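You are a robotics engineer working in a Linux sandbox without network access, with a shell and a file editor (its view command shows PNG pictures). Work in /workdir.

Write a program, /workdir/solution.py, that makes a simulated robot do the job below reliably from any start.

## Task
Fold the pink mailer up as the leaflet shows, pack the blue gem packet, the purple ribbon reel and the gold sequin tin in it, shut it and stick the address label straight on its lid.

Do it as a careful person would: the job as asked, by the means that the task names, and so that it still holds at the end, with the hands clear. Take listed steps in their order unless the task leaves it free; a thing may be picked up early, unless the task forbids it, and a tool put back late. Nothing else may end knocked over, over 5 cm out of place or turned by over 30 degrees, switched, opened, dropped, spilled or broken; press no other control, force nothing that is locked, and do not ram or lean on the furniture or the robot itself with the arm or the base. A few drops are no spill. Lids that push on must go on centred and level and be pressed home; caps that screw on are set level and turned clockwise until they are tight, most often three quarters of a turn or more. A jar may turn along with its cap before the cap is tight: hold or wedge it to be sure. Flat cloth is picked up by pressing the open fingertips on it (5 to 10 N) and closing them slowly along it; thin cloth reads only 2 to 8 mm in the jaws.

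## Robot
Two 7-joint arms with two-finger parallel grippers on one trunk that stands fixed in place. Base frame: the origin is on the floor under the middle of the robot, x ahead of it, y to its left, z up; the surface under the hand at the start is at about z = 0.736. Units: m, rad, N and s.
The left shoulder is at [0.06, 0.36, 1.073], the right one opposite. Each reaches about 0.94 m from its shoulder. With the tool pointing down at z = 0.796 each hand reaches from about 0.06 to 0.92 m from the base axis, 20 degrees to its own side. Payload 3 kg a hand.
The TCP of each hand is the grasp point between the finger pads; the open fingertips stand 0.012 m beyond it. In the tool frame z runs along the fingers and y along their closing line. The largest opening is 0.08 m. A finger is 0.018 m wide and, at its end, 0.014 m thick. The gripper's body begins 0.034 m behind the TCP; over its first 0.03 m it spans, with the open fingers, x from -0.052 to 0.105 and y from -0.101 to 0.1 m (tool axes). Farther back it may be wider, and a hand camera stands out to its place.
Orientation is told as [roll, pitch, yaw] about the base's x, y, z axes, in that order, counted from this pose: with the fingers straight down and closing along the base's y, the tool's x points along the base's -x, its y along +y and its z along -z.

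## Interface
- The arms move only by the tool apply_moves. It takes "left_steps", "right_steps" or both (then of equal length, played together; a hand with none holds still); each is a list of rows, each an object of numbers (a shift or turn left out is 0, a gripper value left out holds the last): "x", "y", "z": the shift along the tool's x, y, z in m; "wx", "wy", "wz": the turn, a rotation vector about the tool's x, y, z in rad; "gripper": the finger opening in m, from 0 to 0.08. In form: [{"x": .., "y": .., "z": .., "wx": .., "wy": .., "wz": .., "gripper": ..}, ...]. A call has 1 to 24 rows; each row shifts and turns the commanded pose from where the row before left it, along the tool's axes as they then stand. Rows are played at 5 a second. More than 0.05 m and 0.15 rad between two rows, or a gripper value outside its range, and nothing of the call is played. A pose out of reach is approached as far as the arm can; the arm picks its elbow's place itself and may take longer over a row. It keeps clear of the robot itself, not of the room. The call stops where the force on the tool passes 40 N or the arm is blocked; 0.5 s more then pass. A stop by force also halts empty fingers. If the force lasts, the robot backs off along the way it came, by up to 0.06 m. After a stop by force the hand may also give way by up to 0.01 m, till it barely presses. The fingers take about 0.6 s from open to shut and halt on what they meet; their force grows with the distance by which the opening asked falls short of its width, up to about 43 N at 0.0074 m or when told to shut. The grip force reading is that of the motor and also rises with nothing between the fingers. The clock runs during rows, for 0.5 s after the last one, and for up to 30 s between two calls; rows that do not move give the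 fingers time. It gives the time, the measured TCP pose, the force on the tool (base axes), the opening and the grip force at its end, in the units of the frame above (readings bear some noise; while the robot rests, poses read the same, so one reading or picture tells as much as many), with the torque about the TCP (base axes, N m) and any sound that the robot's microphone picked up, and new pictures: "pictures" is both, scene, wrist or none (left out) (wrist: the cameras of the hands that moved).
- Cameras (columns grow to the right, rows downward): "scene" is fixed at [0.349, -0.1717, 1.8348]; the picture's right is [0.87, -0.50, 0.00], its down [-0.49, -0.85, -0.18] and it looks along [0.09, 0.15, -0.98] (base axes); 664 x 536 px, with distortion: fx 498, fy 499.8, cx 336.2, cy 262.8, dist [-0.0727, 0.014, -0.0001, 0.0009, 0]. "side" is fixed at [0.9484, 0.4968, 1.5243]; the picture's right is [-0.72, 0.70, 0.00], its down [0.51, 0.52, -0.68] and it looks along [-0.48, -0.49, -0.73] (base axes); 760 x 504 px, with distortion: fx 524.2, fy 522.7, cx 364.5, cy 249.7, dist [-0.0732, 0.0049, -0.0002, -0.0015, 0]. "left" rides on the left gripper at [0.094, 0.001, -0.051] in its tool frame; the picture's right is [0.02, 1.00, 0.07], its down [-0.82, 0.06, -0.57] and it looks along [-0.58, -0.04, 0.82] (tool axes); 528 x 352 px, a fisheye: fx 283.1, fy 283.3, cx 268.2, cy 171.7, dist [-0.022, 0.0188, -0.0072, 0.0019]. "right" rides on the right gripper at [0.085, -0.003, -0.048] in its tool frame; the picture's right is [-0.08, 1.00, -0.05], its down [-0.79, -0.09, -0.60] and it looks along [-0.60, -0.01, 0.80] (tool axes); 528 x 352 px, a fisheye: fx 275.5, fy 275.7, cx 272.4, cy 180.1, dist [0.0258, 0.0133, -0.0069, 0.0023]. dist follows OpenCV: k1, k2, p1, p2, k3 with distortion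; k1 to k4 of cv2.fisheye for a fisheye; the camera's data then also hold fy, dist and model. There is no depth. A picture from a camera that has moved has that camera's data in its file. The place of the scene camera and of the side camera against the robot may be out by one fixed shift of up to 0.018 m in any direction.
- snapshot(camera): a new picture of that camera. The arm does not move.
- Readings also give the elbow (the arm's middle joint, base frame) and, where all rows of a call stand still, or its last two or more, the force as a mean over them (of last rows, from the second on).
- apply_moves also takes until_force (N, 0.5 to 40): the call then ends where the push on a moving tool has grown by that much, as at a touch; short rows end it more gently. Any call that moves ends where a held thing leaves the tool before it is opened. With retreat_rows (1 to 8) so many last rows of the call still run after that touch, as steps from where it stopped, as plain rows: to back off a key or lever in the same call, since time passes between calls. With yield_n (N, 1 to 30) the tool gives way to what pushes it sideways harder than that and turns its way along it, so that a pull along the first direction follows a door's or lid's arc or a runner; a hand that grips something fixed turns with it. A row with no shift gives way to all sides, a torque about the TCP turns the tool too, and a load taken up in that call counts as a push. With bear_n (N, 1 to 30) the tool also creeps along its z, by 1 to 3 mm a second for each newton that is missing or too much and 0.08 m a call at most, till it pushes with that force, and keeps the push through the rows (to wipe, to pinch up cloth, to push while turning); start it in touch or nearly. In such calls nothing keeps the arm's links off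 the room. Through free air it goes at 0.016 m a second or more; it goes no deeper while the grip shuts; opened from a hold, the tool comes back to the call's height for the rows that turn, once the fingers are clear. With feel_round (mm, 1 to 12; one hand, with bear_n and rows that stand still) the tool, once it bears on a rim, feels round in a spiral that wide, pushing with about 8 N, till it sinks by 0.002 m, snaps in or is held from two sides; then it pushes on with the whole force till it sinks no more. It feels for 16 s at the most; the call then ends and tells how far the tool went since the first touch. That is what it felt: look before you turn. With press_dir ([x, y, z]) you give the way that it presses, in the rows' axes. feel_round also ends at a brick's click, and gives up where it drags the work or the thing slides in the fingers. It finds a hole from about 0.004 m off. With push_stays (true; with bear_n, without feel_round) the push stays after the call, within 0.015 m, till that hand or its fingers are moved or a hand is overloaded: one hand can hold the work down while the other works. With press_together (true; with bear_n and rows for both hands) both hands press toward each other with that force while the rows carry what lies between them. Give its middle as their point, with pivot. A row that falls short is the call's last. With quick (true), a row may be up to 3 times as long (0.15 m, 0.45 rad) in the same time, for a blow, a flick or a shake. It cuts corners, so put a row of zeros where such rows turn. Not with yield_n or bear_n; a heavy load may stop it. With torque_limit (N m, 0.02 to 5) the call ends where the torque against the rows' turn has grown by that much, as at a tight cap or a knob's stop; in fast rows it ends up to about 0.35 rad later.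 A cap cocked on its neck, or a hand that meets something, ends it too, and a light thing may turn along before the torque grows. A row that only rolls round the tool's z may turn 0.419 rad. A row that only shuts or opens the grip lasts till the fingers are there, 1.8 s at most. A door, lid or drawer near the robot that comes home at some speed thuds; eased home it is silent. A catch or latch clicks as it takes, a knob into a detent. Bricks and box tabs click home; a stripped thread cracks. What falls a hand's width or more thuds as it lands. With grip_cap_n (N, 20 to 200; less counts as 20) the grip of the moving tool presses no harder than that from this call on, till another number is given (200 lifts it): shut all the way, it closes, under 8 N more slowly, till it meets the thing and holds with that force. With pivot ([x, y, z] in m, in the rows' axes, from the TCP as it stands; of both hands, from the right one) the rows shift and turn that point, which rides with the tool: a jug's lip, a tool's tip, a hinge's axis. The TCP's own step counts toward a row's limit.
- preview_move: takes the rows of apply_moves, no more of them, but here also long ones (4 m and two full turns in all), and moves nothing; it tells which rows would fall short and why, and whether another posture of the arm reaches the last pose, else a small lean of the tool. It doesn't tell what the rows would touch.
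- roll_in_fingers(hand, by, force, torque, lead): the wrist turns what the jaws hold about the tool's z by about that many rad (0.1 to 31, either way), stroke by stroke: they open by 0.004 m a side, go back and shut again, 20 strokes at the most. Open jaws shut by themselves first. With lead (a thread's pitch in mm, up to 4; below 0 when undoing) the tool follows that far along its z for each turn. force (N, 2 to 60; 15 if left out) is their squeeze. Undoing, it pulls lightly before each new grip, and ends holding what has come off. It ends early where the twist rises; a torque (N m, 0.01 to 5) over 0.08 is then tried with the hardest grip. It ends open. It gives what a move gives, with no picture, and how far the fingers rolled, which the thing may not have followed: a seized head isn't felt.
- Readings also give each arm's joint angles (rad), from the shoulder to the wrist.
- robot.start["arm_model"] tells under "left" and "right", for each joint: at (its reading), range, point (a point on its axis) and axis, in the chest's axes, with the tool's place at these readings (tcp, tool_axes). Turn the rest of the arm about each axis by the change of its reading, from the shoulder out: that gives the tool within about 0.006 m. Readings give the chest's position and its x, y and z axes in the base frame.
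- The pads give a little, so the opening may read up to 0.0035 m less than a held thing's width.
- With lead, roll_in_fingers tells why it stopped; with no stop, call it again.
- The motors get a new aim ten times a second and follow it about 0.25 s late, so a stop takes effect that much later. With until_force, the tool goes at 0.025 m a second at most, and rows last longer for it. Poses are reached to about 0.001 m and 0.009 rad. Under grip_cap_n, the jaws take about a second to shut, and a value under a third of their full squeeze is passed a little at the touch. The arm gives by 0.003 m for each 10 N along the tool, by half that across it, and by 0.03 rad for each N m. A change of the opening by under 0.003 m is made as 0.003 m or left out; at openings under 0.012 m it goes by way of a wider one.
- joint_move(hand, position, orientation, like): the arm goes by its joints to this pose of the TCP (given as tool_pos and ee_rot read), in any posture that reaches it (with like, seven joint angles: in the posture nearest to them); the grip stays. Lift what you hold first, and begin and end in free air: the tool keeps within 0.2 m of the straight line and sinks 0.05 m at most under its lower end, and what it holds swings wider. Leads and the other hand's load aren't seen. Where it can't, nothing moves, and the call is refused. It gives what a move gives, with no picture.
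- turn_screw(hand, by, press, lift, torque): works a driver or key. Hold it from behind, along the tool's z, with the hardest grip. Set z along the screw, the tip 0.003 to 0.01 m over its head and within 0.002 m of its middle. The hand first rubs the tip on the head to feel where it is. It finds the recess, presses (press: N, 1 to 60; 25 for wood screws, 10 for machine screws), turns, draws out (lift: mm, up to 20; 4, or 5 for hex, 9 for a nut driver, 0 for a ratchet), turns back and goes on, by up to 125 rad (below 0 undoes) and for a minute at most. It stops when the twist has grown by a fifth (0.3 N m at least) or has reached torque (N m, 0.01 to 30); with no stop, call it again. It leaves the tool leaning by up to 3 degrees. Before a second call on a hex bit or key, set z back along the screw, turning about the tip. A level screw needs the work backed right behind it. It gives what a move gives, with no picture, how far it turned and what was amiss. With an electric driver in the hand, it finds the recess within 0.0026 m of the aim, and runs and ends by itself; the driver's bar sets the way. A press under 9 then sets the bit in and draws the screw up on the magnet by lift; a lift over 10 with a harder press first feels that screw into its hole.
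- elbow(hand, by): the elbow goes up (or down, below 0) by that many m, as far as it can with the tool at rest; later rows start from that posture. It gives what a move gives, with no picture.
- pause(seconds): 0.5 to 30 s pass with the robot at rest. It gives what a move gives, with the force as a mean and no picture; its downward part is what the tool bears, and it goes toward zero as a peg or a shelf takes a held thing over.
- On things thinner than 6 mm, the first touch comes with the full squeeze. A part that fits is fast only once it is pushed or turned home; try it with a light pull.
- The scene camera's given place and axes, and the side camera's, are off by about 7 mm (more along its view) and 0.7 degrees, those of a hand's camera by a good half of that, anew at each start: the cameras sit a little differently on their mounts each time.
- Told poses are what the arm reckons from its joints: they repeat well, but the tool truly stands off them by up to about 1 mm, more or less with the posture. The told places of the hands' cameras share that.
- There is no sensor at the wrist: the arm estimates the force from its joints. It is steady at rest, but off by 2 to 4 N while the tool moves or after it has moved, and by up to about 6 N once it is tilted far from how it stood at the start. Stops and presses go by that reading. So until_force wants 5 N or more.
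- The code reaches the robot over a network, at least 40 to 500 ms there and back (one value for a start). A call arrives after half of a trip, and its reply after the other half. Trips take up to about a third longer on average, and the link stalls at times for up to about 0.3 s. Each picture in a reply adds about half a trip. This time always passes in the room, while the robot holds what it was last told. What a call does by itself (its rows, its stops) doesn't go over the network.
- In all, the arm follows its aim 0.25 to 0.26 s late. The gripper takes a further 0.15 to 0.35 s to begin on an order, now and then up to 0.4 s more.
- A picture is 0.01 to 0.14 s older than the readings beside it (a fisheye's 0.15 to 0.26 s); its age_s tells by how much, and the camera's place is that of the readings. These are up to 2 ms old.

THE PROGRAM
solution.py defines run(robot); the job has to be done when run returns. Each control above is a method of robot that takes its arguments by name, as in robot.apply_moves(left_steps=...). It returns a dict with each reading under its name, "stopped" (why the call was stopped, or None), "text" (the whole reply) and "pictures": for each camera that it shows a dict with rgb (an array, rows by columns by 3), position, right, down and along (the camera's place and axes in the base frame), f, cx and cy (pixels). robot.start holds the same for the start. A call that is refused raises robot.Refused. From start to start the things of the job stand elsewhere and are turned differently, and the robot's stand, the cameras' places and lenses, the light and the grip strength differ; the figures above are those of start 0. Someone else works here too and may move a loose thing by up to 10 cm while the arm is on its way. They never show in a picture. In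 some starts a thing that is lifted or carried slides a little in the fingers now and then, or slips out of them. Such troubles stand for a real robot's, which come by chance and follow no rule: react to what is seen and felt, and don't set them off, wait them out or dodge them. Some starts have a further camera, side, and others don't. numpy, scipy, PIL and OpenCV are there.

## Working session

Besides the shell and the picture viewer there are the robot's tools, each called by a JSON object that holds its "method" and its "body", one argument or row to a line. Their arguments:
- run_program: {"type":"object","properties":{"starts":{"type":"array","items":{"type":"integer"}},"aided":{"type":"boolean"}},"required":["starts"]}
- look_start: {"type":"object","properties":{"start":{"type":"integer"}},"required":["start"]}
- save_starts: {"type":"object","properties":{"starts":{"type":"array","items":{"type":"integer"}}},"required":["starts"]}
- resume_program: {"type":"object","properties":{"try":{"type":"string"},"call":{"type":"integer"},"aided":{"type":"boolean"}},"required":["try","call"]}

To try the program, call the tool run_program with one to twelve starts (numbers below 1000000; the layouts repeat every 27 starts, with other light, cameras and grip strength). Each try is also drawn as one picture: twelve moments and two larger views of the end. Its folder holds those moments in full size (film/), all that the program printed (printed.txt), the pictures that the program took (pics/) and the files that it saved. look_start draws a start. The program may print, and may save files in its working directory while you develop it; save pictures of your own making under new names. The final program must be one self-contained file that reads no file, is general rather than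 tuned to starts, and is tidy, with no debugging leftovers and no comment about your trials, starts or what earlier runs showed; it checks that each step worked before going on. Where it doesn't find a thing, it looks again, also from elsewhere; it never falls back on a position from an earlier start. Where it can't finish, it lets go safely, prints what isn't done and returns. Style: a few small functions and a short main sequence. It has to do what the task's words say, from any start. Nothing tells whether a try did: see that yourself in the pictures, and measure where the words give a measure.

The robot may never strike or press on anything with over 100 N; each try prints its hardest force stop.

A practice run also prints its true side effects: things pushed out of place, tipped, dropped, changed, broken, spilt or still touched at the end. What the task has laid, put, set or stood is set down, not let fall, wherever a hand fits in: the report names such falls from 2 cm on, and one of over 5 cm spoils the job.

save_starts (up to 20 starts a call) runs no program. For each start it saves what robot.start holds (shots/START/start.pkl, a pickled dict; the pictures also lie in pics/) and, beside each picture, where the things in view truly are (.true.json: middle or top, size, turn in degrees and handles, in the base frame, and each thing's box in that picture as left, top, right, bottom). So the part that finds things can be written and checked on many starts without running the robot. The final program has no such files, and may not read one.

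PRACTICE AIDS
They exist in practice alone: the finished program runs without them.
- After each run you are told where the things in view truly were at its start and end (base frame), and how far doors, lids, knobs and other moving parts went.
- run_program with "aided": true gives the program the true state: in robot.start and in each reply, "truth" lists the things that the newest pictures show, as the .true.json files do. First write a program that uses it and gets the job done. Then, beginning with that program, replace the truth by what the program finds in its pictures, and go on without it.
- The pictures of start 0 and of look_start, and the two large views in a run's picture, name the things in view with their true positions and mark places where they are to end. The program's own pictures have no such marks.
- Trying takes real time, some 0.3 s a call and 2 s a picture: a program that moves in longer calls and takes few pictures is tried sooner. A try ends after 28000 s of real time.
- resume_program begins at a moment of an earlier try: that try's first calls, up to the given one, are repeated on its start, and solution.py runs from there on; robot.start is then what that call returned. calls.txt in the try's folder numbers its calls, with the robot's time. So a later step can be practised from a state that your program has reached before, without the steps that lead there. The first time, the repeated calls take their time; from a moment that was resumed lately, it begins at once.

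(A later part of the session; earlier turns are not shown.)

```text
truly, at the start (base frame, m): pink mailer middle [0.513, -0.018, 0.75], turned -72.0 degrees; blue gem packet middle [0.488, 0.286, 0.757], turned -156.0 degrees; pink mailer inside top [0.516, -0.016, 0.752], turned -72.0 degrees; purple ribbon reel middle [0.604, 0.199, 0.757], turned 106.0 degrees; gold sequin tin middle [0.747, -0.2, 0.757], turned -126.0 degrees; address label middle [0.558, -0.419, 0.824], turned -54.0 degrees; pink mailer right front ear middle [0.47, -0.145, 0.75], turned to -0.0 degrees (shut 90.0, open 0.0); pink mailer right wall top middle [0.561, -0.162, 0.75], turned to -0.0 degrees (shut 90.0, open 0.0); pink mailer right outer wall middle [0.55, -0.13, 0.75], turned to -0.0 degrees (shut 90.0, open 0.0); pink mailer right inner wall middle [0.572, -0.194, 0.75], turned to -0.0 degrees (shut 90.0, open 0.0); pink mailer front wall middle [0.435, -0.043, 0.75], turned to 0.0 degrees (shut 90.0, open 0.0); pink mailer right back ear middle [0.623, -0.094, 0.75], turned to 0.0 degrees (shut 90.0, open 0.0); pink mailer left back ear middle [0.555, 0.11, 0.75], turned to 0.0 degrees (shut 90.0, open 0.0); pink mailer left lid wing middle [0.635, 0.128, 0.75], turned to 0.0 degrees (shut 90.0, open 0.0); label feeder middle [0.597, -0.391, 0.786], turned -54.0 degrees; pink mailer left inner wall middle [0.454, 0.159, 0.75], turned to -0.0 degrees (shut 90.0, open 0.0)
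truly, at the end (base frame, m): pink mailer middle [0.537, 0.055, 0.75], turned -91.0 degrees; blue gem packet middle [0.535, 0.024, 0.76], turned 178.0 degrees; pink mailer inside top [0.541, 0.055, 0.752], turned -91.0 degrees; purple ribbon reel middle [0.531, 0.081, 0.76], turned 117.0 degrees; gold sequin tin middle [0.545, -0.216, 0.757], turned -136.0 degrees; address label middle [0.558, -0.419, 0.824], turned -54.0 degrees; label feeder middle [0.597, -0.391, 0.786], turned -54.0 degrees; pink mailer left lid wing middle [0.592, 0.153, 0.861], turned to 0.2 degrees (shut 90.0, open 0.0); pink mailer right lid wing middle [0.588, -0.046, 0.861], turned to -1.3 degrees (shut 90.0, open 0.0); pink mailer left wall top middle [0.539, 0.14, 0.811], turned to 89.1 degrees (shut 90.0, open 0.0); pink mailer right wall top middle [0.535, -0.03, 0.811], turned to 88.1 degrees (shut 90.0, open 0.0); pink mailer tuck flap middle [0.592, 0.054, 0.938], turned to 0.1 degrees (shut 90.0, open 0.0); pink mailer left outer wall middle [0.539, 0.143, 0.781], turned to 89.5 degrees (shut 90.0, open 0.0); pink mailer left front ear middle [0.509, 0.141, 0.779], turned to 89.4 degrees (shut 90.0, open 0.0); pink mailer left inner wall middle [0.539, 0.136, 0.782], turned to 90.2 degrees (shut 90.0, open 0.0); pink mailer left back ear middle [0.568, 0.139, 0.779], turned to 89.4 degrees (shut 90.0, open 0.0)
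truly, parts that move: pink mailer right front ear turns from 90 (shut) to 0 (open) degrees: -0 at the start, -55.4 to 153 on the way, 89.4 at the end; pink mailer right wall top turns from 90 (shut) to 0 (open) degrees: -0 at the start, -2.3 to 89.8 on the way, 88.1 at the end; pink mailer right outer wall turns from 90 (shut) to 0 (open) degrees: -0 at the start, -0.1 to 90.5 on the way, 89.5 at the end; pink mailer right inner wall turns from 90 (shut) to 0 (open) degrees: -0 at the start, -0 to 139.9 on the way, 91.3 at the end; pink mailer front wall turns from 90 (shut) to 0 (open) degrees: 0 at the start, 0 to 154 on the way, 89.4 at the end; pink mailer right back ear turns from 90 (shut) to 0 (open) degrees: 0 at the start, -0.1 to 148.5 on the way, 89.4 at the end; pink mailer left back ear turns from 90 (shut) to 0 (open) degrees: 0 at the start, -0.1 to 150.6 on the way, 89.4 at the end; pink mailer left lid wing turns from 90 (shut) to 0 (open) degrees: 0 at the start, 0 to 0.2 on the way, 0.2 at the end

# survey @0: 
# room @28: goal[0.53 0.06]|gem packet w42.8|>[0.49 0.39]|[!42 left tool] gem packet w42.8|>[0.49 0.39]|down2.6|ribbon reel w47.6|>[0.71 0.31]|down3.0|drag-3-18 1.7 1.5|
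# F @110: pry-0.2 e0 F=25|pry-0.2 e3 F=50| F=22|fold F=149 lfe=-32 rfe=-32 18N|> F=92 rfe=-55|
# ears r @139: pry-0.3 e0 rfe=-30 rbe=26|pry-0.3 e1 rbe=48| rbe=21|fold rbe=148 2N|> rbe=89|sweep F=86 rfe=153|> rfe=91|
# ears l @170: pry0.0 e0 lbe=26|pry0.0 e0 lbe=49| lbe=21|fold lbe=150 2N|> lbe=90|sweep lfe=154|> lfe=91|
# B @199: pry-0.4 e1 rt=13 ri=14|pry-0.4 e1 ri=32| rt=1 ri=12|up B=55 9N|hold B=84|trim-3|
# side r @237: fold ro=6 rt=11 ri=130 4N|> B=88 ri=72|trim2|<251 2,0,-0.5>up w2.9 ro=1 rt=-2 ri=22 4N|rest lbe=94 ro=47 ri=45|
# roll r @261: in ro=89 rt=5 ri=92|down g31 lbe=98 rt=10 ri=140 3N|z19.3 lbe=90 rt=70 ri=106|[!286 heard: click] z17.3 rt=90 ri=91|anchor|
# side l @305: pry0.0 e0 lt=14 li=15|pry0.0 e0 li=36| lt=1 li=14|fold lo=7 lt=11 li=134 4N|> li=74|up w2.9 lo=86 lt=-2 li=19 6N|rest lo=48 li=42|<334 2,0,-0.1>
# roll l @334: in lo=90 lt=5 li=90|down g32 li=138 8N|[!341 left tool] z19.6 lt=70 li=106|[!356 stopped in row 6 (left hand): F 40 N] [!358 heard: click] z17.5 lt=90 li=90|anchor F=89|
# gem @384: gem packet w42.8|down1.6|
# rib @411: ribbon reel w47.2|down3.0|
# seq @437: sequin tin w48.4|[!451 left tool] sequin tin w48.4|[!475 left tool] sequin tin w48.4|[!499 heard: thud | stopped in row 18 (right hand): the held thing left the tool; the ] Not done: packing it, shutting it, labelling it; the step 'pack' has failed three times.

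END [0.537, 0.055, 0.75] -91.0 ('cket', [31, -1, 10], 0) ('reel', [-26, -6, 10], 0) (' tin', [271, 13, 7], 0) ('abel', [474, 29, 74], 0) 37.0 lid=-1 tuck=0 lw=0 rw=-1

start 44: the program ran to its end; ended at 1257 s after 604 calls; force stops 2, the hardest at 40 N; side effects: none; picture: runs/088_start44/film.png
truly, at the start (base frame, m): pink mailer middle [0.515, 0.029, 0.743], turned -88.0 degrees; blue gem packet middle [0.388, 0.325, 0.75], turned -96.0 degrees; pink mailer inside top [0.519, 0.029, 0.744], turned -88.0 degrees; purple ribbon reel middle [0.64, 0.249, 0.749], turned 130.0 degrees; gold sequin tin middle [0.472, -0.216, 0.749], turned 86.0 degrees; address label middle [0.612, -0.407, 0.817], turned -60.0 degrees; label feeder middle [0.654, -0.383, 0.779], turned -60.0 degrees; pink mailer right inner wall middle [0.522, -0.156, 0.743], turned to -0.0 degrees (shut 90.0, open 0.0); pink mailer right wall top middle [0.521, -0.124, 0.743], turned to -0.0 degrees (shut 90.0, open 0.0); pink mailer left inner wall middle [0.508, 0.215, 0.743], turned to -0.0 degrees (shut 90.0, open 0.0); pink mailer right back ear middle [0.599, -0.075, 0.743], turned to 0.0 degrees (shut 90.0, open 0.0); mailer leaflet middle [0.888, -0.163, 0.874], turned -94.0 degrees; pink mailer left wall top middle [0.509, 0.182, 0.743], turned to -0.0 degrees (shut 90.0, open 0.0); pink mailer right outer wall middle [0.519, -0.09, 0.743], turned to -0.0 degrees (shut 90.0, open 0.0); pink mailer left back ear middle [0.591, 0.14, 0.743], turned to 0.0 degrees (shut 90.0, open 0.0); pink mailer right lid wing middle [0.681, -0.064, 0.743], turned to 0.0 degrees (shut 90.0, open 0.0)
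truly, at the end (base frame, m): pink mailer middle [0.51, 0.041, 0.743], turned -92.0 degrees; blue gem packet middle [0.511, 0.012, 0.753], turned -1.0 degrees; pink mailer inside top [0.514, 0.041, 0.744], turned -92.0 degrees; purple ribbon reel middle [0.508, 0.07, 0.752], turned 133.0 degrees; gold sequin tin middle [0.508, 0.015, 0.769], turned 70.0 degrees; address label middle [0.512, 0.023, 0.803], turned -91.0 degrees; label feeder middle [0.654, -0.383, 0.779], turned -60.0 degrees; pink mailer right wall top middle [0.508, -0.044, 0.804], turned to 87.8 degrees (shut 90.0, open 0.0); pink mailer left wall top middle [0.513, 0.126, 0.804], turned to 89.9 degrees (shut 90.0, open 0.0); pink mailer right outer wall middle [0.508, -0.048, 0.773], turned to 89.5 degrees (shut 90.0, open 0.0); pink mailer right back ear middle [0.536, -0.045, 0.771], turned to 89.5 degrees (shut 90.0, open 0.0); pink mailer right inner wall middle [0.508, -0.04, 0.774], turned to 91.5 degrees (shut 90.0, open 0.0); pink mailer right lid wing middle [0.509, -0.035, 0.779], turned to 92.7 degrees (shut 90.0, open 0.0); pink mailer right front ear middle [0.479, -0.043, 0.772], turned to 89.4 degrees (shut 90.0, open 0.0); pink mailer left outer wall middle [0.513, 0.129, 0.773], turned to 89.5 degrees (shut 90.0, open 0.0); pink mailer left inner wall middle [0.512, 0.122, 0.774], turned to 89.4 degrees (shut 90.0, open 0.0)
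truly, parts that move: pink mailer right inner wall turns from 90 (shut) to 0 (open) degrees: -0 at the start, -0 to 139 on the way, 91.5 at the end; pink mailer right wall top turns from 90 (shut) to 0 (open) degrees: -0 at the start, -0 to 89.5 on the way, 87.8 at the end; pink mailer left inner wall turns from 90 (shut) to 0 (open) degrees: -0 at the start, -0 to 136.8 on the way, 89.4 at the end; pink mailer right back ear turns from 90 (shut) to 0 (open) degrees: 0 at the start, -0.1 to 149.1 on the way, 89.5 at the end; pink mailer left wall top turns from 90 (shut) to 0 (open) degrees: -0 at the start, -2.3 to 91.4 on the way, 89.9 at the end; pink mailer right outer wall turns from 90 (shut) to 0 (open) degrees: -0 at the start, -0.1 to 90.5 on the way, 89.5 at the end; pink mailer left back ear turns from 90 (shut) to 0 (open) degrees: 0 at the start, -0.1 to 151.2 on the way, 89.5 at the end; pink mailer right lid wing turns from 90 (shut) to 0 (open) degrees: 0 at the start, 0 to 155.9 on the way, 92.7 at the end

# survey @0: 
# room @28: goal[0.5   0.045]|gem packet w43.0|>[0.43 0.38]|down13.6|missed|sequin tin w46.4|>[ 0.43 -0.29]|down3.1|ribbon reel w47.9|>[0.69 0.29]|down3.3|drag-19-2 2.3 1.8|
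# F @119: pry-0.1 e0 F=17|pry-0.1 e3 F=42| F=17|fold F=149 lfe=-33 rfe=-33 19N|> F=93|
# ears r @146: pry-0.1 e0 rbe=25|pry-0.1 e1 rbe=48| rbe=21|fold rbe=149 3N|> rbe=89|sweep F=86 rfe=151|> rfe=90|
# ears l @176: pry0.1 e0 lbe=25|pry0.1 e0 lbe=49| lbe=21|fold lbe=151 1N|> lbe=90|sweep lfe=152|> lfe=90|
# B @205: pry-0.1 e1 rt=14 ri=15|pry-0.1 e1 ri=31| rt=3 ri=11|up B=54 8N|<231 1,1,0.4>hold B=84|<240 1,2,-0.4>
# side r @240: fold lbe=94 ro=5 rt=15 ri=128 4N|> ri=70|<251 3,2,-0.8>up w2.9 ro=1 rt=1 ri=19 3N|rest ro=46 ri=42|<262 2,2,-0.1>
# roll r @262: in ro=88 rt=9 ri=90|down g31 lbe=98 rt=13 ri=137 2N|[!273 left tool] z19.8 lbe=90 rt=69 ri=107|z19.7|[!292 stopped in row 2 (right hand): F 40 N] z19.7|[!317 heard: click] z18.3 rt=85 ri=96|anchor rt=88 ri=91|<334 1,2,0.7>
# side l @334: pry0.0 e0 lt=13 li=15|pry0.0 e0 li=33| lt=1 li=12|fold lo=5 lt=10 li=135 1N|> li=73|up w2.9 lo=85 lt=-2 li=21 5N|rest lo=48 li=43|<363 2,1,0.7>
# roll l @363: in lo=90 lt=5 li=90|[!369 left tool] down g49 lo=86 li=113 2N|[!374 left tool] [!378 left tool] z20.0 lo=90 lt=70 li=106|[!384 stopped in row 3 (left hand): F 40 N] [!386 heard: click] z17.9 lt=91 li=89|anchor B=89|
# gem @413: gem packet w43.0|down1.7|<440 1,1,-0.3>
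# rib @440: ribbon reel w47.9|down4.1|<467 2,1,-0.3>
# seq @467: sequin tin w46.4|down7.9|
# wing l @493: <499 1,2,0.4>wing lid=-7 lw=157|> lw=94|<509 1,2,0.5><514 1,2,-0.2>
# wing r @514: <520 2,2,-0.2>wing rw=156|> rw=93|<530 2,2,-0.1>
# tuck @530: bent lid=-18 tuck=82|> lid=-5 tuck=48|
# shut @541: over tuck=88| lid=17 tuck=113| lid=29 7N|[!547 left tool]  lid=58 2N| lid=85 tuck=94 8N|press F=90 lid=92 tuck=88|press|<559 2,1,0.4>
# label @559: grip55,0|w0.20|
END [0.51, 0.041, 0.743] -92.0 ('cket', [29, 2, 10], 0) ('reel', [-29, -3, 9], 0) (' tin', [26, -1, 26], 0) ('abel', [18, 3, 60], 3) 1.0 lw=94

start 31: the program ran to its end; ended at 1222 s after 542 calls; force stops 0; side effects: none; picture: runs/088_start31/film.png
truly, at the start (base frame, m): pink mailer middle [0.491, -0.016, 0.741], turned -90.0 degrees; blue gem packet middle [0.458, 0.375, 0.748], turned 4.0 degrees; pink mailer inside top [0.495, -0.016, 0.742], turned -90.0 degrees; purple ribbon reel middle [0.432, 0.299, 0.748], turned 99.0 degrees; gold sequin tin middle [0.336, -0.346, 0.747], turned 60.0 degrees; address label middle [0.581, -0.362, 0.815], turned -58.0 degrees; label feeder middle [0.622, -0.336, 0.777], turned -58.0 degrees; pink mailer left inner wall middle [0.493, 0.17, 0.741], turned to -0.0 degrees (shut 90.0, open 0.0); pink mailer left wall top middle [0.493, 0.137, 0.741], turned to -0.0 degrees (shut 90.0, open 0.0); pink mailer left outer wall middle [0.492, 0.103, 0.741], turned to -0.0 degrees (shut 90.0, open 0.0); pink mailer left back ear middle [0.573, 0.091, 0.741], turned to 0.0 degrees (shut 90.0, open 0.0); pink mailer right lid wing middle [0.653, -0.117, 0.741], turned to 0.0 degrees (shut 90.0, open 0.0); pink mailer right back ear middle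 [0.571, -0.124, 0.741], turned to 0.0 degrees (shut 90.0, open 0.0); pink mailer right inner wall middle [0.49, -0.202, 0.741], turned to -0.0 degrees (shut 90.0, open 0.0); pink mailer left lid wing middle [0.655, 0.082, 0.741], turned to 0.0 degrees (shut 90.0, open 0.0); pink mailer left front ear middle [0.412, 0.092, 0.741], turned to -0.0 degrees (shut 90.0, open 0.0)
truly, at the end (base frame, m): pink mailer middle [0.487, 0.058, 0.741], turned -91.0 degrees; blue gem packet middle [0.488, 0.03, 0.751], turned -2.0 degrees; pink mailer inside top [0.491, 0.058, 0.742], turned -91.0 degrees; purple ribbon reel middle [0.485, 0.088, 0.751], turned 112.0 degrees; gold sequin tin middle [0.487, 0.034, 0.768], turned 59.0 degrees; address label middle [0.492, 0.031, 0.802], turned -87.0 degrees; label feeder middle [0.622, -0.336, 0.777], turned -58.0 degrees; pink mailer left wall top middle [0.489, 0.144, 0.802], turned to 90.8 degrees (shut 90.0, open 0.0); pink mailer right wall top middle [0.485, -0.027, 0.802], turned to 88.2 degrees (shut 90.0, open 0.0); pink mailer left outer wall middle [0.489, 0.147, 0.772], turned to 89.5 degrees (shut 90.0, open 0.0); pink mailer left back ear middle [0.517, 0.143, 0.77], turned to 89.5 degrees (shut 90.0, open 0.0); pink mailer left lid wing middle [0.49, 0.134, 0.777], turned to 93.7 degrees (shut 90.0, open 0.0); pink mailer left inner wall middle [0.489, 0.14, 0.772], turned to 88.6 degrees (shut 90.0, open 0.0); pink mailer left front ear middle [0.46, 0.144, 0.77], turned to 89.4 degrees (shut 90.0, open 0.0); pink mailer right outer wall middle [0.485, -0.03, 0.772], turned to 89.5 degrees (shut 90.0, open 0.0); pink mailer right back ear middle [0.513, -0.027, 0.77], turned to 89.5 degrees (shut 90.0, open 0.0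)
truly, parts that move: pink mailer left inner wall turns from 90 (shut) to 0 (open) degrees: -0 at the start, -0 to 141.1 on the way, 88.6 at the end; pink mailer left wall top turns from 90 (shut) to 0 (open) degrees: -0 at the start, -2.2 to 92.3 on the way, 90.8 at the end; pink mailer left outer wall turns from 90 (shut) to 0 (open) degrees: -0 at the start, -0 to 90.5 on the way, 89.5 at the end; pink mailer left back ear turns from 90 (shut) to 0 (open) degrees: 0 at the start, -0.1 to 148.4 on the way, 89.5 at the end; pink mailer right lid wing turns from 90 (shut) to 0 (open) degrees: 0 at the start, -1.4 to 156 on the way, 92.9 at the end; pink mailer right back ear turns from 90 (shut) to 0 (open) degrees: 0 at the start, -0.1 to 149.1 on the way, 89.5 at the end; pink mailer right inner wall turns from 90 (shut) to 0 (open) degrees: -0 at the start, -0 to 139 on the way, 91.1 at the end; pink mailer left lid wing turns from 90 (shut) to 0 (open) degrees: 0 at the start, 0 to 158.2 on the way, 93.7 at the end

# survey @0: 
# room @29: goal[0.48 0.06]|ribbon reel w47.6|>[0.57 0.4 ]|down3.5|drag21+1 1.6 1.4|
# F @71: pry-0.2 e0 F=23|pry-0.2 e2 F=46| F=20|fold F=149 lfe=-32 rfe=-32 20N|> F=93|
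# ears r @97: pry-0.4 e0 rbe=25|pry-0.4 e2 rbe=50| rbe=22|fold rbe=149 3N|> rbe=89|sweep F=86 rfe=152|> rfe=90|
# ears l @128: pry-0.3 e0 lbe=25|pry-0.3 e2 lbe=50| lbe=22|fold lbe=148 1N|> lbe=89|sweep lfe=149|> lfe=88|
# B @159: pry-0.5 e1 rt=14 ri=15|pry-0.5 e1 ri=32| rt=1 ri=12|up B=54 10N|hold B=82|trim-3 B=86|
# side r @199: fold ro=5 rt=11 ri=132 3N|> ri=72|share0.70 <210 1,1,-0.7>up w3.0 lbe=92 ro=0 rt=-2 ri=21 5N|rest ro=47 ri=46|
# roll r @221: in ro=88 rt=5 ri=91|down g31 rt=10 ri=139 5N|[!229 left tool] [!233 left tool] [!234 left tool] z19.3 lbe=89 rt=69 ri=106|[!249 heard: click] z17.0 rt=90 ri=91|anchor|
# side l @267: pry-0.3 e1 lt=13 li=16|pry-0.3 e1 li=34| lt=1 li=13|fold lo=6 lt=11 li=132 2N|> li=72|up w3.0 lo=84 lt=-2 li=21 3N|rest lo=47 li=44|
# roll l @297: in lo=90 lt=5 li=90|down g31 li=140 1N|[!305 left tool] [!313 left tool] z19.5 lt=71 li=103|[!321 heard: click] z17.2 lt=92 li=88|anchor|
# gem @350: gem packet w43.0|down1.1|
# rib @377: ribbon reel w47.4|down4.0|
# seq @403: sequin tin w47.4|down9.7|
# wing l @429: wing lid=-6 lw=158|> lw=94|<450 -1,2,0.1>
# wing r @450: wing rw=156|> rw=93|<466 1,2,-0.2>
# tuck @466: bent lid=-17 tuck=82|> lid=-4 tuck=48|
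# shut @477: over B=90 tuck=84| lid=18 tuck=112| lid=29 8N| lid=58 11N| lid=79 tuck=99 15N|press lid=84|press lid=92 tuck=88|
# label @497: grip55,0|w0.20|
END [0.487, 0.058, 0.741] -91.0 ('cket', [28, 1, 10], 0) ('reel', [-30, -3, 10], 0) (' tin', [24, 0, 27], 0) ('abel', [27, 5, 61], 3) 4.0 lw=94

start 70: the program ran to its end; ended at 1313 s after 557 calls; force stops 0; side effects: none; picture: runs/088_start70/film.png
truly, at the start (base frame, m): pink mailer middle [0.356, -0.098, 0.749], turned -98.0 degrees; blue gem packet middle [0.417, 0.171, 0.756], turned 147.0 degrees; pink mailer inside top [0.36, -0.098, 0.751], turned -98.0 degrees; purple ribbon reel middle [0.342, -0.384, 0.756], turned 15.0 degrees; gold sequin tin middle [0.532, 0.142, 0.755], turned -81.0 degrees; address label middle [0.474, -0.476, 0.823], turned -104.0 degrees; pink mailer left back ear middle [0.45, -0.002, 0.749], turned to 0.0 degrees (shut 90.0, open 0.0); pink mailer left lid wing middle [0.53, -0.022, 0.749], turned to 0.0 degrees (shut 90.0, open 0.0); pink mailer left inner wall middle [0.381, 0.086, 0.749], turned to -0.0 degrees (shut 90.0, open 0.0); pink mailer left wall top middle [0.377, 0.054, 0.749], turned to -0.0 degrees (shut 90.0, open 0.0); pink mailer left outer wall middle [0.372, 0.02, 0.749], turned to -0.0 degrees (shut 90.0, open 0.0); pink mailer right inner wall middle [0.33, -0.282, 0.749], turned to -0.0 degrees (shut 90.0, open 0.0); label feeder middle [0.52, -0.488, 0.785], turned -104.0 degrees; pink mailer right back ear middle [0.421, -0.215, 0.749], turned to 0.0 degrees (shut 90.0, open 0.0); pink mailer right wall top middle [0.335, -0.249, 0.749], turned to -0.0 degrees (shut 90.0, open 0.0); pink mailer right lid wing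 middle [0.503, -0.218, 0.749], turned to 0.0 degrees (shut 90.0, open 0.0)
truly, at the end (base frame, m): pink mailer middle [0.466, 0.051, 0.749], turned -93.0 degrees; blue gem packet middle [0.471, 0.02, 0.759], turned 177.0 degrees; pink mailer inside top [0.47, 0.051, 0.751], turned -93.0 degrees; purple ribbon reel middle [0.469, 0.079, 0.759], turned 10.0 degrees; gold sequin tin middle [0.466, 0.025, 0.774], turned -69.0 degrees; address label middle [0.465, 0.035, 0.81], turned -92.0 degrees; label feeder middle [0.52, -0.488, 0.785], turned -104.0 degrees; pink mailer left wall top middle [0.471, 0.136, 0.81], turned to 90.4 degrees (shut 90.0, open 0.0); pink mailer right wall top middle [0.462, -0.034, 0.81], turned to 88.8 degrees (shut 90.0, open 0.0); pink mailer left outer wall middle [0.471, 0.14, 0.78], turned to 89.5 degrees (shut 90.0, open 0.0); pink mailer left back ear middle [0.499, 0.135, 0.778], turned to 89.5 degrees (shut 90.0, open 0.0); pink mailer right back ear middle [0.49, -0.035, 0.778], turned to 89.5 degrees (shut 90.0, open 0.0); pink mailer right outer wall middle [0.461, -0.037, 0.78], turned to 89.5 degrees (shut 90.0, open 0.0); pink mailer left lid wing middle [0.472, 0.127, 0.786], turned to 92.2 degrees (shut 90.0, open 0.0); pink mailer left inner wall middle [0.471, 0.133, 0.781], turned to 88.9 degrees (shut 90.0, open 0.0); pink mailer left front ear middle [0.442, 0.138, 0.779], turned to 89.4 degrees (shut 90.0, open 0.0)
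truly, parts that move: pink mailer left back ear turns from 90 (shut) to 0 (open) degrees: 0 at the start, 0 to 148.3 on the way, 89.5 at the end; pink mailer left lid wing turns from 90 (shut) to 0 (open) degrees: 0 at the start, 0 to 154.5 on the way, 92.2 at the end; pink mailer left inner wall turns from 90 (shut) to 0 (open) degrees: -0 at the start, -0 to 140.8 on the way, 88.9 at the end; pink mailer left wall top turns from 90 (shut) to 0 (open) degrees: -0 at the start, -2.2 to 91.8 on the way, 90.4 at the end; pink mailer left outer wall turns from 90 (shut) to 0 (open) degrees: -0 at the start, -0 to 90.5 on the way, 89.5 at the end; pink mailer right inner wall turns from 90 (shut) to 0 (open) degrees: -0 at the start, -0 to 139.7 on the way, 90.5 at the end; pink mailer right back ear turns from 90 (shut) to 0 (open) degrees: 0 at the start, -0.1 to 149.8 on the way, 89.5 at the end; pink mailer right wall top turns from 90 (shut) to 0 (open) degrees: -0 at the start, -2.2 to 89.8 on the way, 88.8 at the end

# survey @0: 
# room @34: goal[0.46  0.045]|gem packet w43.9|>[0.43 0.38]|down3.1|sequin tin w45.4|>[0.67 0.26]|down3.3|<81 -1,-1,0.3>drag14+8 1.5 1.7|
# F @99: pry0.0 e1 F=26|pry0.0 e3 F=48| F=21|fold F=149 lfe=-32 rfe=-32 20N|> F=93|
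# ears r @126: pry-0.2 e0 rbe=25|pry-0.2 e1 rbe=49| rbe=22|fold rbe=150 3N|> rbe=90|sweep F=85 rfe=153|> rfe=91|
# ears l @156: pry-0.3 e0 lbe=26|pry-0.3 e2 lbe=50| lbe=22|fold lbe=148 3N|> lbe=89|sweep lfe=150|> lfe=89|<187 -2,-1,0.0>
# B @187: pry-0.1 e0 rt=13 ri=15|pry-0.1 e0 ri=32| rt=1 ri=12|up B=55 9N|hold B=84|
# side r @221: fold ro=5 rt=11 ri=133 4N|> ri=73|up w2.9 ro=84 rt=-2 ri=21 5N|rest lbe=93 ro=47 ri=45|<241 -2,-1,0.0>
# roll r @241: in B=89 ro=90 rt=5 ri=90|down g31 rt=9 ri=140 3N|z19.7 lbe=89 rt=69 ri=106|[!266 heard: click] z17.5 rt=90 ri=90|anchor|<285 -2,0,0.4>
# side l @285: pry-0.1 e2 lt=13 li=15|pry-0.1 e2 li=34| lt=1 li=13|fold lo=6 lt=11 li=132 2N|> li=73|up w2.9 lo=84 lt=-2 li=21 3N|rest lo=47 li=45|
# roll l @316: in lo=89 lt=5 li=91|down g30 lt=9 li=140 3N|[!331 left tool] z19.3 F=89 lt=71 li=103|[!339 heard: click] z17.3 lt=92 li=89|<354 -2,0,0.4>anchor|
# gem @365: gem packet w43.9|down1.1|
# rib @391: ribbon reel w50.0|down2.0|
# seq @417: sequin tin w45.6|down5.8|
# wing l @443: <449 -2,1,1.0>wing lid=-7 lw=154|> lw=92|<459 -2,1,0.3>
# wing r @464: wing rw=156|> rw=93|
# tuck @480: bent lid=-17 tuck=82|> lid=-4 tuck=48|
# shut @491: over tuck=87| lid=17 tuck=114| lid=29 9N|[!497 left tool]  lid=58 5N| lid=86 tuck=93 9N|press lid=92 tuck=88|press|
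# label @510: grip55,0|w0.20|<547 -2,-1,0.2>
END [0.466, 0.051, 0.749] -93.0 ('cket', [31, 7, 10], 0) ('reel', [-28, 2, 10], 0) (' tin', [26, 1, 25], 0) ('abel', [16, 0, 61], 3) 1.0

start 53: the program ran to its end; ended at 956 s after 425 calls; force stops 2, the hardest at 40 N; side effects: none; picture: runs/088_start53/film.png
truly, at the start (base frame, m): pink mailer middle [0.509, -0.113, 0.746], turned -70.0 degrees; blue gem packet middle [0.58, 0.213, 0.753], turned 66.0 degrees; pink mailer inside top [0.513, -0.111, 0.747], turned -70.0 degrees; purple ribbon reel middle [0.35, 0.027, 0.753], turned -116.0 degrees; gold sequin tin middle [0.324, -0.468, 0.753], turned -24.0 degrees; address label middle [0.577, -0.4, 0.82], turned -112.0 degrees; label feeder middle [0.622, -0.418, 0.782], turned -112.0 degrees; pink mailer right front ear middle [0.469, -0.241, 0.746], turned to -0.0 degrees (shut 90.0, open 0.0); pink mailer left inner wall middle [0.447, 0.062, 0.746], turned to -0.0 degrees (shut 90.0, open 0.0); pink mailer left wall top middle [0.458, 0.031, 0.746], turned to -0.0 degrees (shut 90.0, open 0.0); pink mailer right inner wall middle [0.571, -0.288, 0.746], turned to -0.0 degrees (shut 90.0, open 0.0); pink mailer left outer wall middle [0.47, -0.001, 0.746], turned to -0.0 degrees (shut 90.0, open 0.0); pink mailer right wall top middle [0.56, -0.257, 0.746], turned to -0.0 degrees (shut 90.0, open 0.0); pink mailer left front ear middle [0.398, -0.038, 0.746], turned to -0.0 degrees (shut 90.0, open 0.0); pink mailer right outer wall middle [0.549, -0.225, 0.746], turned to -0.0 degrees (shut 90.0, open 0.0); pink mailer left back ear middle [0.549, 0.015, 0.746], turned to 0.0 degrees (shut 90.0, open 0.0)
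truly, at the end (base frame, m): pink mailer middle [0.505, 0.044, 0.746], turned -93.0 degrees; blue gem packet middle [0.51, 0.164, 0.753], turned -4.0 degrees; pink mailer inside top [0.509, 0.044, 0.747], turned -93.0 degrees; purple ribbon reel middle [0.338, -0.26, 0.753], turned -134.0 degrees; gold sequin tin middle [0.324, -0.468, 0.753], turned -24.0 degrees; address label middle [0.577, -0.4, 0.82], turned -112.0 degrees; pink mailer right lid wing middle [0.552, -0.058, 0.857], turned to -0.4 degrees (shut 90.0, open 0.0); pink mailer left lid wing middle [0.564, 0.14, 0.857], turned to 0.1 degrees (shut 90.0, open 0.0); label feeder middle [0.622, -0.418, 0.782], turned -112.0 degrees; pink mailer right wall top middle [0.5, -0.041, 0.807], turned to 88.3 degrees (shut 90.0, open 0.0); pink mailer tuck flap middle [0.56, 0.041, 0.934], turned to 0.1 degrees (shut 90.0, open 0.0); pink mailer left wall top middle [0.51, 0.129, 0.807], turned to 90.8 degrees (shut 90.0, open 0.0); pink mailer right outer wall middle [0.499, -0.044, 0.777], turned to 89.5 degrees (shut 90.0, open 0.0); pink mailer right back ear middle [0.529, -0.042, 0.775], turned to 89.4 degrees (shut 90.0, open 0.0); pink mailer right inner wall middle [0.5, -0.037, 0.778], turned to 91.0 degrees (shut 90.0, open 0.0); pink mailer left outer wall middle [0.51, 0.133, 0.777], turned to 89.5 degrees (shut 90.0, open 0.0)
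truly, parts that move: pink mailer right front ear turns from 90 (shut) to 0 (open) degrees: -0 at the start, -56.2 to 150 on the way, 89.4 at the end; pink mailer left inner wall turns from 90 (shut) to 0 (open) degrees: -0 at the start, -0 to 138.5 on the way, 88.6 at the end; pink mailer left wall top turns from 90 (shut) to 0 (open) degrees: -0 at the start, -2.3 to 92.1 on the way, 90.8 at the end; pink mailer right inner wall turns from 90 (shut) to 0 (open) degrees: -0 at the start, -0 to 137.8 on the way, 91 at the end; pink mailer left outer wall turns from 90 (shut) to 0 (open) degrees: -0 at the start, -0.2 to 90.5 on the way, 89.5 at the end; pink mailer right wall top turns from 90 (shut) to 0 (open) degrees: -0 at the start, -0 to 89.7 on the way, 88.3 at the end; pink mailer left front ear turns from 90 (shut) to 0 (open) degrees: -0 at the start, -56.2 to 153.7 on the way, 89.4 at the end; pink mailer right outer wall turns from 90 (shut) to 0 (open) degrees: -0 at the start, -0 to 90.4 on the way, 89.5 at the end

# survey @0: 
# room @28: goal[0.5   0.045]|gem packet w43.7|>[0.68 0.3 ]|down2.9|ribbon reel w47.7|>[ 0.34 -0.26]|down4.7|drag-2-20 2.2 1.7|
# F @92: pry-0.0 e0 F=16|pry-0.0 e2 F=42| F=17|fold F=149 lfe=-32 rfe=-32 17N|> F=92 rfe=-56|
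# ears r @118: pry-0.1 e0 rfe=-31 rbe=24|pry-0.1 e2 rbe=49| rbe=21|fold rbe=148 1N|> rbe=89|sweep F=86 rfe=150|> rfe=89|
# ears l @149: pry0.3 e0 lbe=25|pry0.3 e0 lbe=50| lbe=22|fold lbe=151 1N|> lbe=90|sweep lfe=154|> lfe=91|
# B @178: pry-0.0 e1 rt=14 ri=14|pry-0.0 e1 ri=30| rt=3 ri=11|up B=55 6N|hold B=83|<213 0,2,-0.3>trim-2 lbe=94|<218 1,2,-0.3>
# side r @218: fold B=87 ro=5 rt=15 ri=128 2N|> ri=70|<229 2,2,-0.6>trim2|<234 2,2,-0.7>up w2.9 ro=1 rt=1 ri=19 5N|rest lbe=97 ro=46 ri=42|<245 -0,2,-0.1>
# roll r @245: in ro=89 rt=9 ri=87|down g30 rt=13 ri=137 2N|[!256 left tool] [!264 stopped in row 4 (right hand): F 40 N] z20.2 lbe=90 rt=63 ri=109|z19.3 rt=72 ri=102|z19.5 ri=106|[!299 heard: click] z17.7 rt=88 ri=92|anchor|
# side l @316: pry-0.0 e0 lt=13 li=15|pry-0.0 e0 li=34| lt=1 li=13|fold lo=6 lt=11 li=134 2N|> li=73|up w2.9 lo=86 lt=-2 li=20 3N|rest lo=48 li=43|
# roll l @345: in lo=90 lt=5 li=90|[!351 left tool] down g41 li=124 2N|z19.8 lt=71 li=103|[!372 stopped in row 2 (left hand): F 40 N] z20.5 lt=65 li=115|[!375 left tool] [!377 heard: click] z17.8 lt=92 li=88|anchor|
# gem @406: gem packet w43.5|[!420 heard: thud | stopped in row 24 (left hand): the held thing left the tool; the c] Not done: packing it, shutting it, labelling it; the hand was stopped while carrying.

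END [0.505, 0.044, 0.746] -93.0 ('cket', [-120, -1, 7], 0) ('reel', [312, -151, 7], 0) (' tin', [521, -154, 7], 0) ('abel', [440, 95, 74], 0) -19.0 lid=-1 tuck=0 lw=0 rw=-0

start 49: the program ran to its end; ended at 1400 s after 589 calls; force stops 1, the hardest at 40 N; side effects: none; picture: runs/088_start49/film.png
truly, at the start (base frame, m): pink mailer middle [0.549, -0.122, 0.75], turned 93.0 degrees; blue gem packet middle [0.385, -0.317, 0.757], turned -76.0 degrees; pink mailer inside top [0.545, -0.122, 0.752], turned 93.0 degrees; purple ribbon reel middle [0.508, 0.287, 0.756], turned 122.0 degrees; gold sequin tin middle [0.424, 0.106, 0.757], turned 107.0 degrees; address label middle [0.589, -0.413, 0.824], turned -70.0 degrees; pink mailer right inner wall middle [0.538, 0.063, 0.75], turned to -0.0 degrees (shut 90.0, open 0.0); pink mailer right wall top middle [0.54, 0.03, 0.75], turned to -0.0 degrees (shut 90.0, open 0.0); pink mailer right outer wall middle [0.542, -0.003, 0.75], turned to -0.0 degrees (shut 90.0, open 0.0); label feeder middle [0.635, -0.397, 0.786], turned -70.0 degrees; pink mailer right front ear middle [0.623, -0.01, 0.75], turned to -0.0 degrees (shut 90.0, open 0.0); pink mailer right back ear middle [0.462, -0.02, 0.75], turned to 0.0 degrees (shut 90.0, open 0.0); pink mailer left inner wall middle [0.56, -0.308, 0.75], turned to -0.0 degrees (shut 90.0, open 0.0); pink mailer left wall top middle [0.558, -0.275, 0.75], turned to -0.0 degrees (shut 90.0, open 0.0); pink mailer left outer wall middle [0.556, -0.241, 0.75], turned to -0.0 degrees (shut 90.0, open 0.0); pink mailer left back ear middle [0.475, -0.234, 0.75], turned to 0.0 degrees (shut 90.0, open 0.0)
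truly, at the end (base frame, m): pink mailer middle [0.504, 0.04, 0.75], turned -91.0 degrees; blue gem packet middle [0.506, 0.011, 0.76], turned -1.0 degrees; pink mailer inside top [0.508, 0.04, 0.752], turned -91.0 degrees; purple ribbon reel middle [0.5, 0.068, 0.759], turned 132.0 degrees; gold sequin tin middle [0.497, 0.012, 0.776], turned 141.0 degrees; address label middle [0.506, 0.014, 0.811], turned -87.0 degrees; label feeder middle [0.635, -0.397, 0.786], turned -70.0 degrees; pink mailer right wall top middle [0.502, -0.045, 0.811], turned to 88.6 degrees (shut 90.0, open 0.0); pink mailer left wall top middle [0.506, 0.126, 0.811], turned to 89.8 degrees (shut 90.0, open 0.0); pink mailer right outer wall middle [0.502, -0.048, 0.781], turned to 89.5 degrees (shut 90.0, open 0.0); pink mailer right back ear middle [0.53, -0.045, 0.779], turned to 89.5 degrees (shut 90.0, open 0.0); pink mailer right lid wing middle [0.504, -0.036, 0.787], turned to 92.3 degrees (shut 90.0, open 0.0); pink mailer right inner wall middle [0.502, -0.041, 0.782], turned to 90.7 degrees (shut 90.0, open 0.0); pink mailer right front ear middle [0.473, -0.044, 0.779], turned to 89.4 degrees (shut 90.0, open 0.0); pink mailer left outer wall middle [0.506, 0.129, 0.781], turned to 89.5 degrees (shut 90.0, open 0.0); pink mailer left back ear middle [0.534, 0.125, 0.779], turned to 89.5 degrees (shut 90.0, open 0.0)
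truly, parts that move: pink mailer right inner wall turns from 90 (shut) to 0 (open) degrees: -0 at the start, -0 to 137.2 on the way, 90.7 at the end; pink mailer right wall top turns from 90 (shut) to 0 (open) degrees: -0 at the start, -0 to 90 on the way, 88.6 at the end; pink mailer right outer wall turns from 90 (shut) to 0 (open) degrees: -0 at the start, -0.5 to 90.5 on the way, 89.5 at the end; pink mailer right front ear turns from 90 (shut) to 0 (open) degrees: -0 at the start, -49.2 to 151.7 on the way, 89.4 at the end; pink mailer right back ear turns from 90 (shut) to 0 (open) degrees: 0 at the start, 0 to 149.6 on the way, 89.5 at the end; pink mailer left inner wall turns from 90 (shut) to 0 (open) degrees: -0 at the start, -0 to 140.5 on the way, 89.5 at the end; pink mailer left wall top turns from 90 (shut) to 0 (open) degrees: -0 at the start, -2.3 to 91.3 on the way, 89.8 at the end; pink mailer left outer wall turns from 90 (shut) to 0 (open) degrees: -0 at the start, -0 to 90.5 on the way, 89.5 at the end

# survey @0: 
# room @30: goal[0.49  0.045]|ribbon reel w48.8|>[0.51 0.38]|down3.0|sequin tin w42.9|>[0.62 0.37]|down2.6|drag-18+88 2.0 1.7|drag-67+89 2.1 1.7|
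# F @121: pry-0.3 e0 F=15|[!132 stopped in row 5 (left hand): F 40 N] pry-0.3 e4 F=40| F=16|fold F=147 lfe=-26 rfe=-26 17N|> F=91 rfe=-49|
# ears r @152: pry-0.2 e0 rfe=-26 rbe=26|pry-0.2 e1 rbe=50| rbe=22|fold rbe=150 1N|> rbe=89|sweep F=85 rfe=152|> rfe=90|
# ears l @183: pry0.0 e0 lbe=25|pry0.0 e1 lbe=49| lbe=22|fold lbe=150 2N|> lbe=89|sweep lfe=148|> lfe=89|
# B @214: pry-0.2 e0 rt=14 ri=14|pry-0.2 e0 ri=27| rt=4 ri=10|up B=56 10N|hold B=85|<247 1,1,-0.7>
# side r @247: fold lbe=93 ro=7 rt=17 ri=126 3N|> ri=70|<258 3,2,0.0>up w3.0 ro=1 rt=3 ri=17 4N|rest lbe=97 ro=46 ri=39|<269 ri48/39>
# roll r @269: in B=90 ro=90 rt=11 ri=85|down g31 rt=15 ri=135 4N|[!284 left tool] z19.2 lbe=89 rt=70 ri=106|[!294 heard: click] z17.3 rt=90 ri=90|anchor F=89|
# side l @313: pry-0.1 e0 lt=14 li=15|pry-0.1 e0 li=33| lt=1 li=13|fold lo=7 lt=11 li=134 2N|> li=74|up w3.0 lo=86 lt=-2 li=20 5N|rest lo=48 li=43|<342 2,1,-0.5>
# roll l @342: in lo=90 lt=5 li=90|[!348 left tool] down g31 li=139 5N|z19.9 lt=70 li=106|[!365 left tool] [!366 heard: click] z17.5 lt=91 li=89|anchor|<388 2,2,-0.5><394 0,2,-0.3>
# gem @394: gem packet w41.6|down1.6|
# rib @422: ribbon reel w48.8|down3.8|<449 1,2,-0.2>
# seq @449: sequin tin w42.6|down7.5|
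# wing l @476: wing lid=-6 lw=160|> lw=94|<492 -0,2,-0.4><497 1,2,0.2>
# wing r @497: <503 1,3,-0.1>wing rw=155|> rw=92|<513 1,3,-0.1>
# tuck @513: bent lid=-16 tuck=81|> lid=-3 tuck=47|<524 1,2,-0.4>
# shut @524: over tuck=83| lid=19 tuck=115| lid=28 8N|[!530 left tool]  lid=57 4N| lid=84 tuck=94 12N|press lid=92 tuck=88|press|<542 1,2,0.1>
# label @542: grip55,0|w0.30|
END [0.504, 0.04, 0.75] -91.0 ('cket', [29, 3, 10], 0) ('reel', [-28, -4, 9], 0) (' tin', [28, -7, 26], 0) ('abel', [26, 2, 61], 3) 4.0 lw=94
```

```bash
cd /workdir && cp -r src /tmp/src088
cat > dev/it.py <<'E'
"""it.py RUN hand name a b: item track"""
import sys,glob,json,numpy as np
h=sys.argv[2]
for i,l in enumerate(open(glob.glob('/workdir/runs/%s*/log.txt'%sys.argv[1])[0])):
    n,kw,r=json.loads(l)
    if not int(sys.argv[4])<=i<=int(sys.argv[5]) or h+'_steps' not in kw: continue
    T=[t for t in r.get('truth') or [] if sys.argv[3] in t['name']]
    print(i,len(kw[h+'_steps']),np.int32(np.round(np.array(r[h+'_tool_pos'])*1000)),np.int32(np.degrees(r[h+'_ee_rot'])),'g%.1f/%.0f'%(r[h+'_gripper_width']*1000,r[h+'_gripper_force']),*[(t['centre'],t['yaw'],t['tilt']) for t in T],(r['stopped'] or '')[11:50],r.get('heard') or '')
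E
python3 dev/it.py 088_start32 right tin 448 453; python3 dev/it.py 088_start32 right tin 473 476;python3 dev/it.py 088_start32 right tin 497 500; python3 dev/it.py 088_start32 left gem 41 43; echo; python3 dev/it.py 088_start53 left gem 418 421;  echo; python3 dev/it.py 086_start79 left gem 40 42; echo; python3 dev/it.py 088_start79 left reel 378 406; echo;  python3 dev/it.py 088_start44 left gem 39 47
```

```text
448 3 [ 748 -199  783] [0 0 0] g80.0/0 ([0.747, -0.2, 0.757], -126.0, 0)  
449 10 [ 748 -200  764] [0 0 0] g80.0/0 ([0.747, -0.2, 0.757], -126.0, 0)  
450 8 [ 748 -200  765] [0 0 0] g48.4/20 ([0.747, -0.2, 0.757], -126.0, 0)  
451 24 [ 748 -200  843] [0 0 0] g0.0/14 ([0.747, -0.208, 0.757], -131.0, 0) row 5 (right hand): the held thing left 
452 8 [ 748 -200  843] [0 0 0] g55.6/0 ([0.747, -0.208, 0.757], -131.0, 0)  
453 2 [ 748 -200  892] [0 0 0] g55.6/0 ([0.747, -0.208, 0.757], -131.0, 0)  
473 9 [ 749 -208  765] [0 0 0] g79.6/0 ([0.747, -0.208, 0.757], -131.0, 0)  
474 8 [ 749 -208  765] [0 0 0] g48.4/21 ([0.747, -0.209, 0.757], -131.0, 0)  
475 24 [ 749 -208  843] [0 0 0] g0.0/0 ([0.748, -0.211, 0.757], -130.0, 0) row 5 (right hand): the held thing left 
476 8 [ 749 -209  843] [0 0 0] g55.6/0 ([0.748, -0.211, 0.757], -130.0, 0)  
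497 9 [ 749 -212  764] [0 0 0] g79.6/0 ([0.748, -0.211, 0.757], -130.0, 0)  
498 8 [ 749 -212  764] [0 0 0] g48.4/21 ([0.748, -0.212, 0.757], -130.0, 0)  
499 24 [ 521 -209  856] [ 0  0 -1] g0.0/12 ([0.545, -0.216, 0.757], -136.0, 0) row 18 (right hand): the held thing lef thud
500 8 [ 521 -209  856] [ 0  0 -1] g54.9/0 ([0.545, -0.216, 0.757], -136.0, 0)  
41 8 [485 285 765] [ 0  0 23] g42.8/20 ([0.488, 0.286, 0.757], -156.0, 0)  
42 12 [486 305 814] [ 0  0 26] g6.8/0 ([0.487, 0.286, 0.757], -158.0, 0) row 5 (left hand): the held thing left  
43 8 [486 305 814] [ 0  0 26] g49.7/0 ([0.487, 0.286, 0.757], -158.0, 0)  

418 10 [681 300 762] [ 0  0 76] g79.8/0 ([0.681, 0.304, 0.753], 76.0, 0)  
419 8 [680 301 762] [ 0  0 76] g43.5/17 ([0.681, 0.304, 0.753], 76.0, 0)  
420 24 [504 136 850] [ 0  0 -3] g38.2/0 ([0.51, 0.164, 0.753], -4.0, 0) row 24 (left hand): the held thing left thud
421 8 [504 136 850] [ 0  0 -3] g63.1/0 ([0.51, 0.164, 0.753], -4.0, 0)  

40 8 [688 144 758] [ 0  0 22] g41.3/20 ([0.692, 0.146, 0.749], -158.0, 0)  
41 17 [688 187 807] [ 0  0 17] g0.0/16 ([0.691, 0.159, 0.749], -161.0, 0) row 6 (left hand): the held thing left  
42 8 [688 186 808] [ 0  0 17] g48.9/0 ([0.691, 0.159, 0.749], -161.0, 0)  

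379 9 [ 520  369 1040] [0 0 0] g79.9/0 ([0.751, 0.26, 0.749], 21.0, 0)  

39 3 [387 321 775] [ 0  0 84] g79.6/0 ([0.388, 0.325, 0.75], -96.0, 0)  
40 9 [387 321 758] [ 0  0 84] g79.6/0 ([0.388, 0.325, 0.75], -96.0, 0)  
41 8 [388 321 758] [ 0  0 84] g43.0/17 ([0.388, 0.325, 0.75], -96.0, 0)  
42 10 [430 380 780] [ 0  0 93] g42.6/15 ([0.43, 0.383, 0.761], -87.0, 1)  
43 17 [430 380 768] [ 0  0 93] g42.6/16 ([0.43, 0.384, 0.75], -87.0, 0) row 11 (left hand): the force on the to 
44 8 [430 380 768] [ 0  0 93] g49.6/0 ([0.43, 0.384, 0.75], -87.0, 0)  
45 3 [430 381 869] [ 0  0 93] g49.6/0 ([0.43, 0.384, 0.75], -87.0, 0)  
46 1 [430 381 869] [ 0  0 93] g79.6/0 ([0.43, 0.384, 0.75], -87.0, 0)  Traceback (most recent call last):
  File "/workdir/dev/it.py", line 8, in <module>
    print(i,len(kw[h+'_steps']),np.int32(np.round(np.array(r[h+'_tool_pos'])*1000)),np.int32(np.degrees(r[h+'_ee_rot'])),'g%.1f/%.0f'%(r[h+'_gripper_width']*1000,r[h+'_gripper_force']),*[(t['centre'],t['yaw'],t['tilt']) for t in T],(r['stopped'] or '')[11:50],r.get('heard') or '')
                                                           ~^^^^^^^^^^^^^^^
KeyError: 'left_tool_pos'
```

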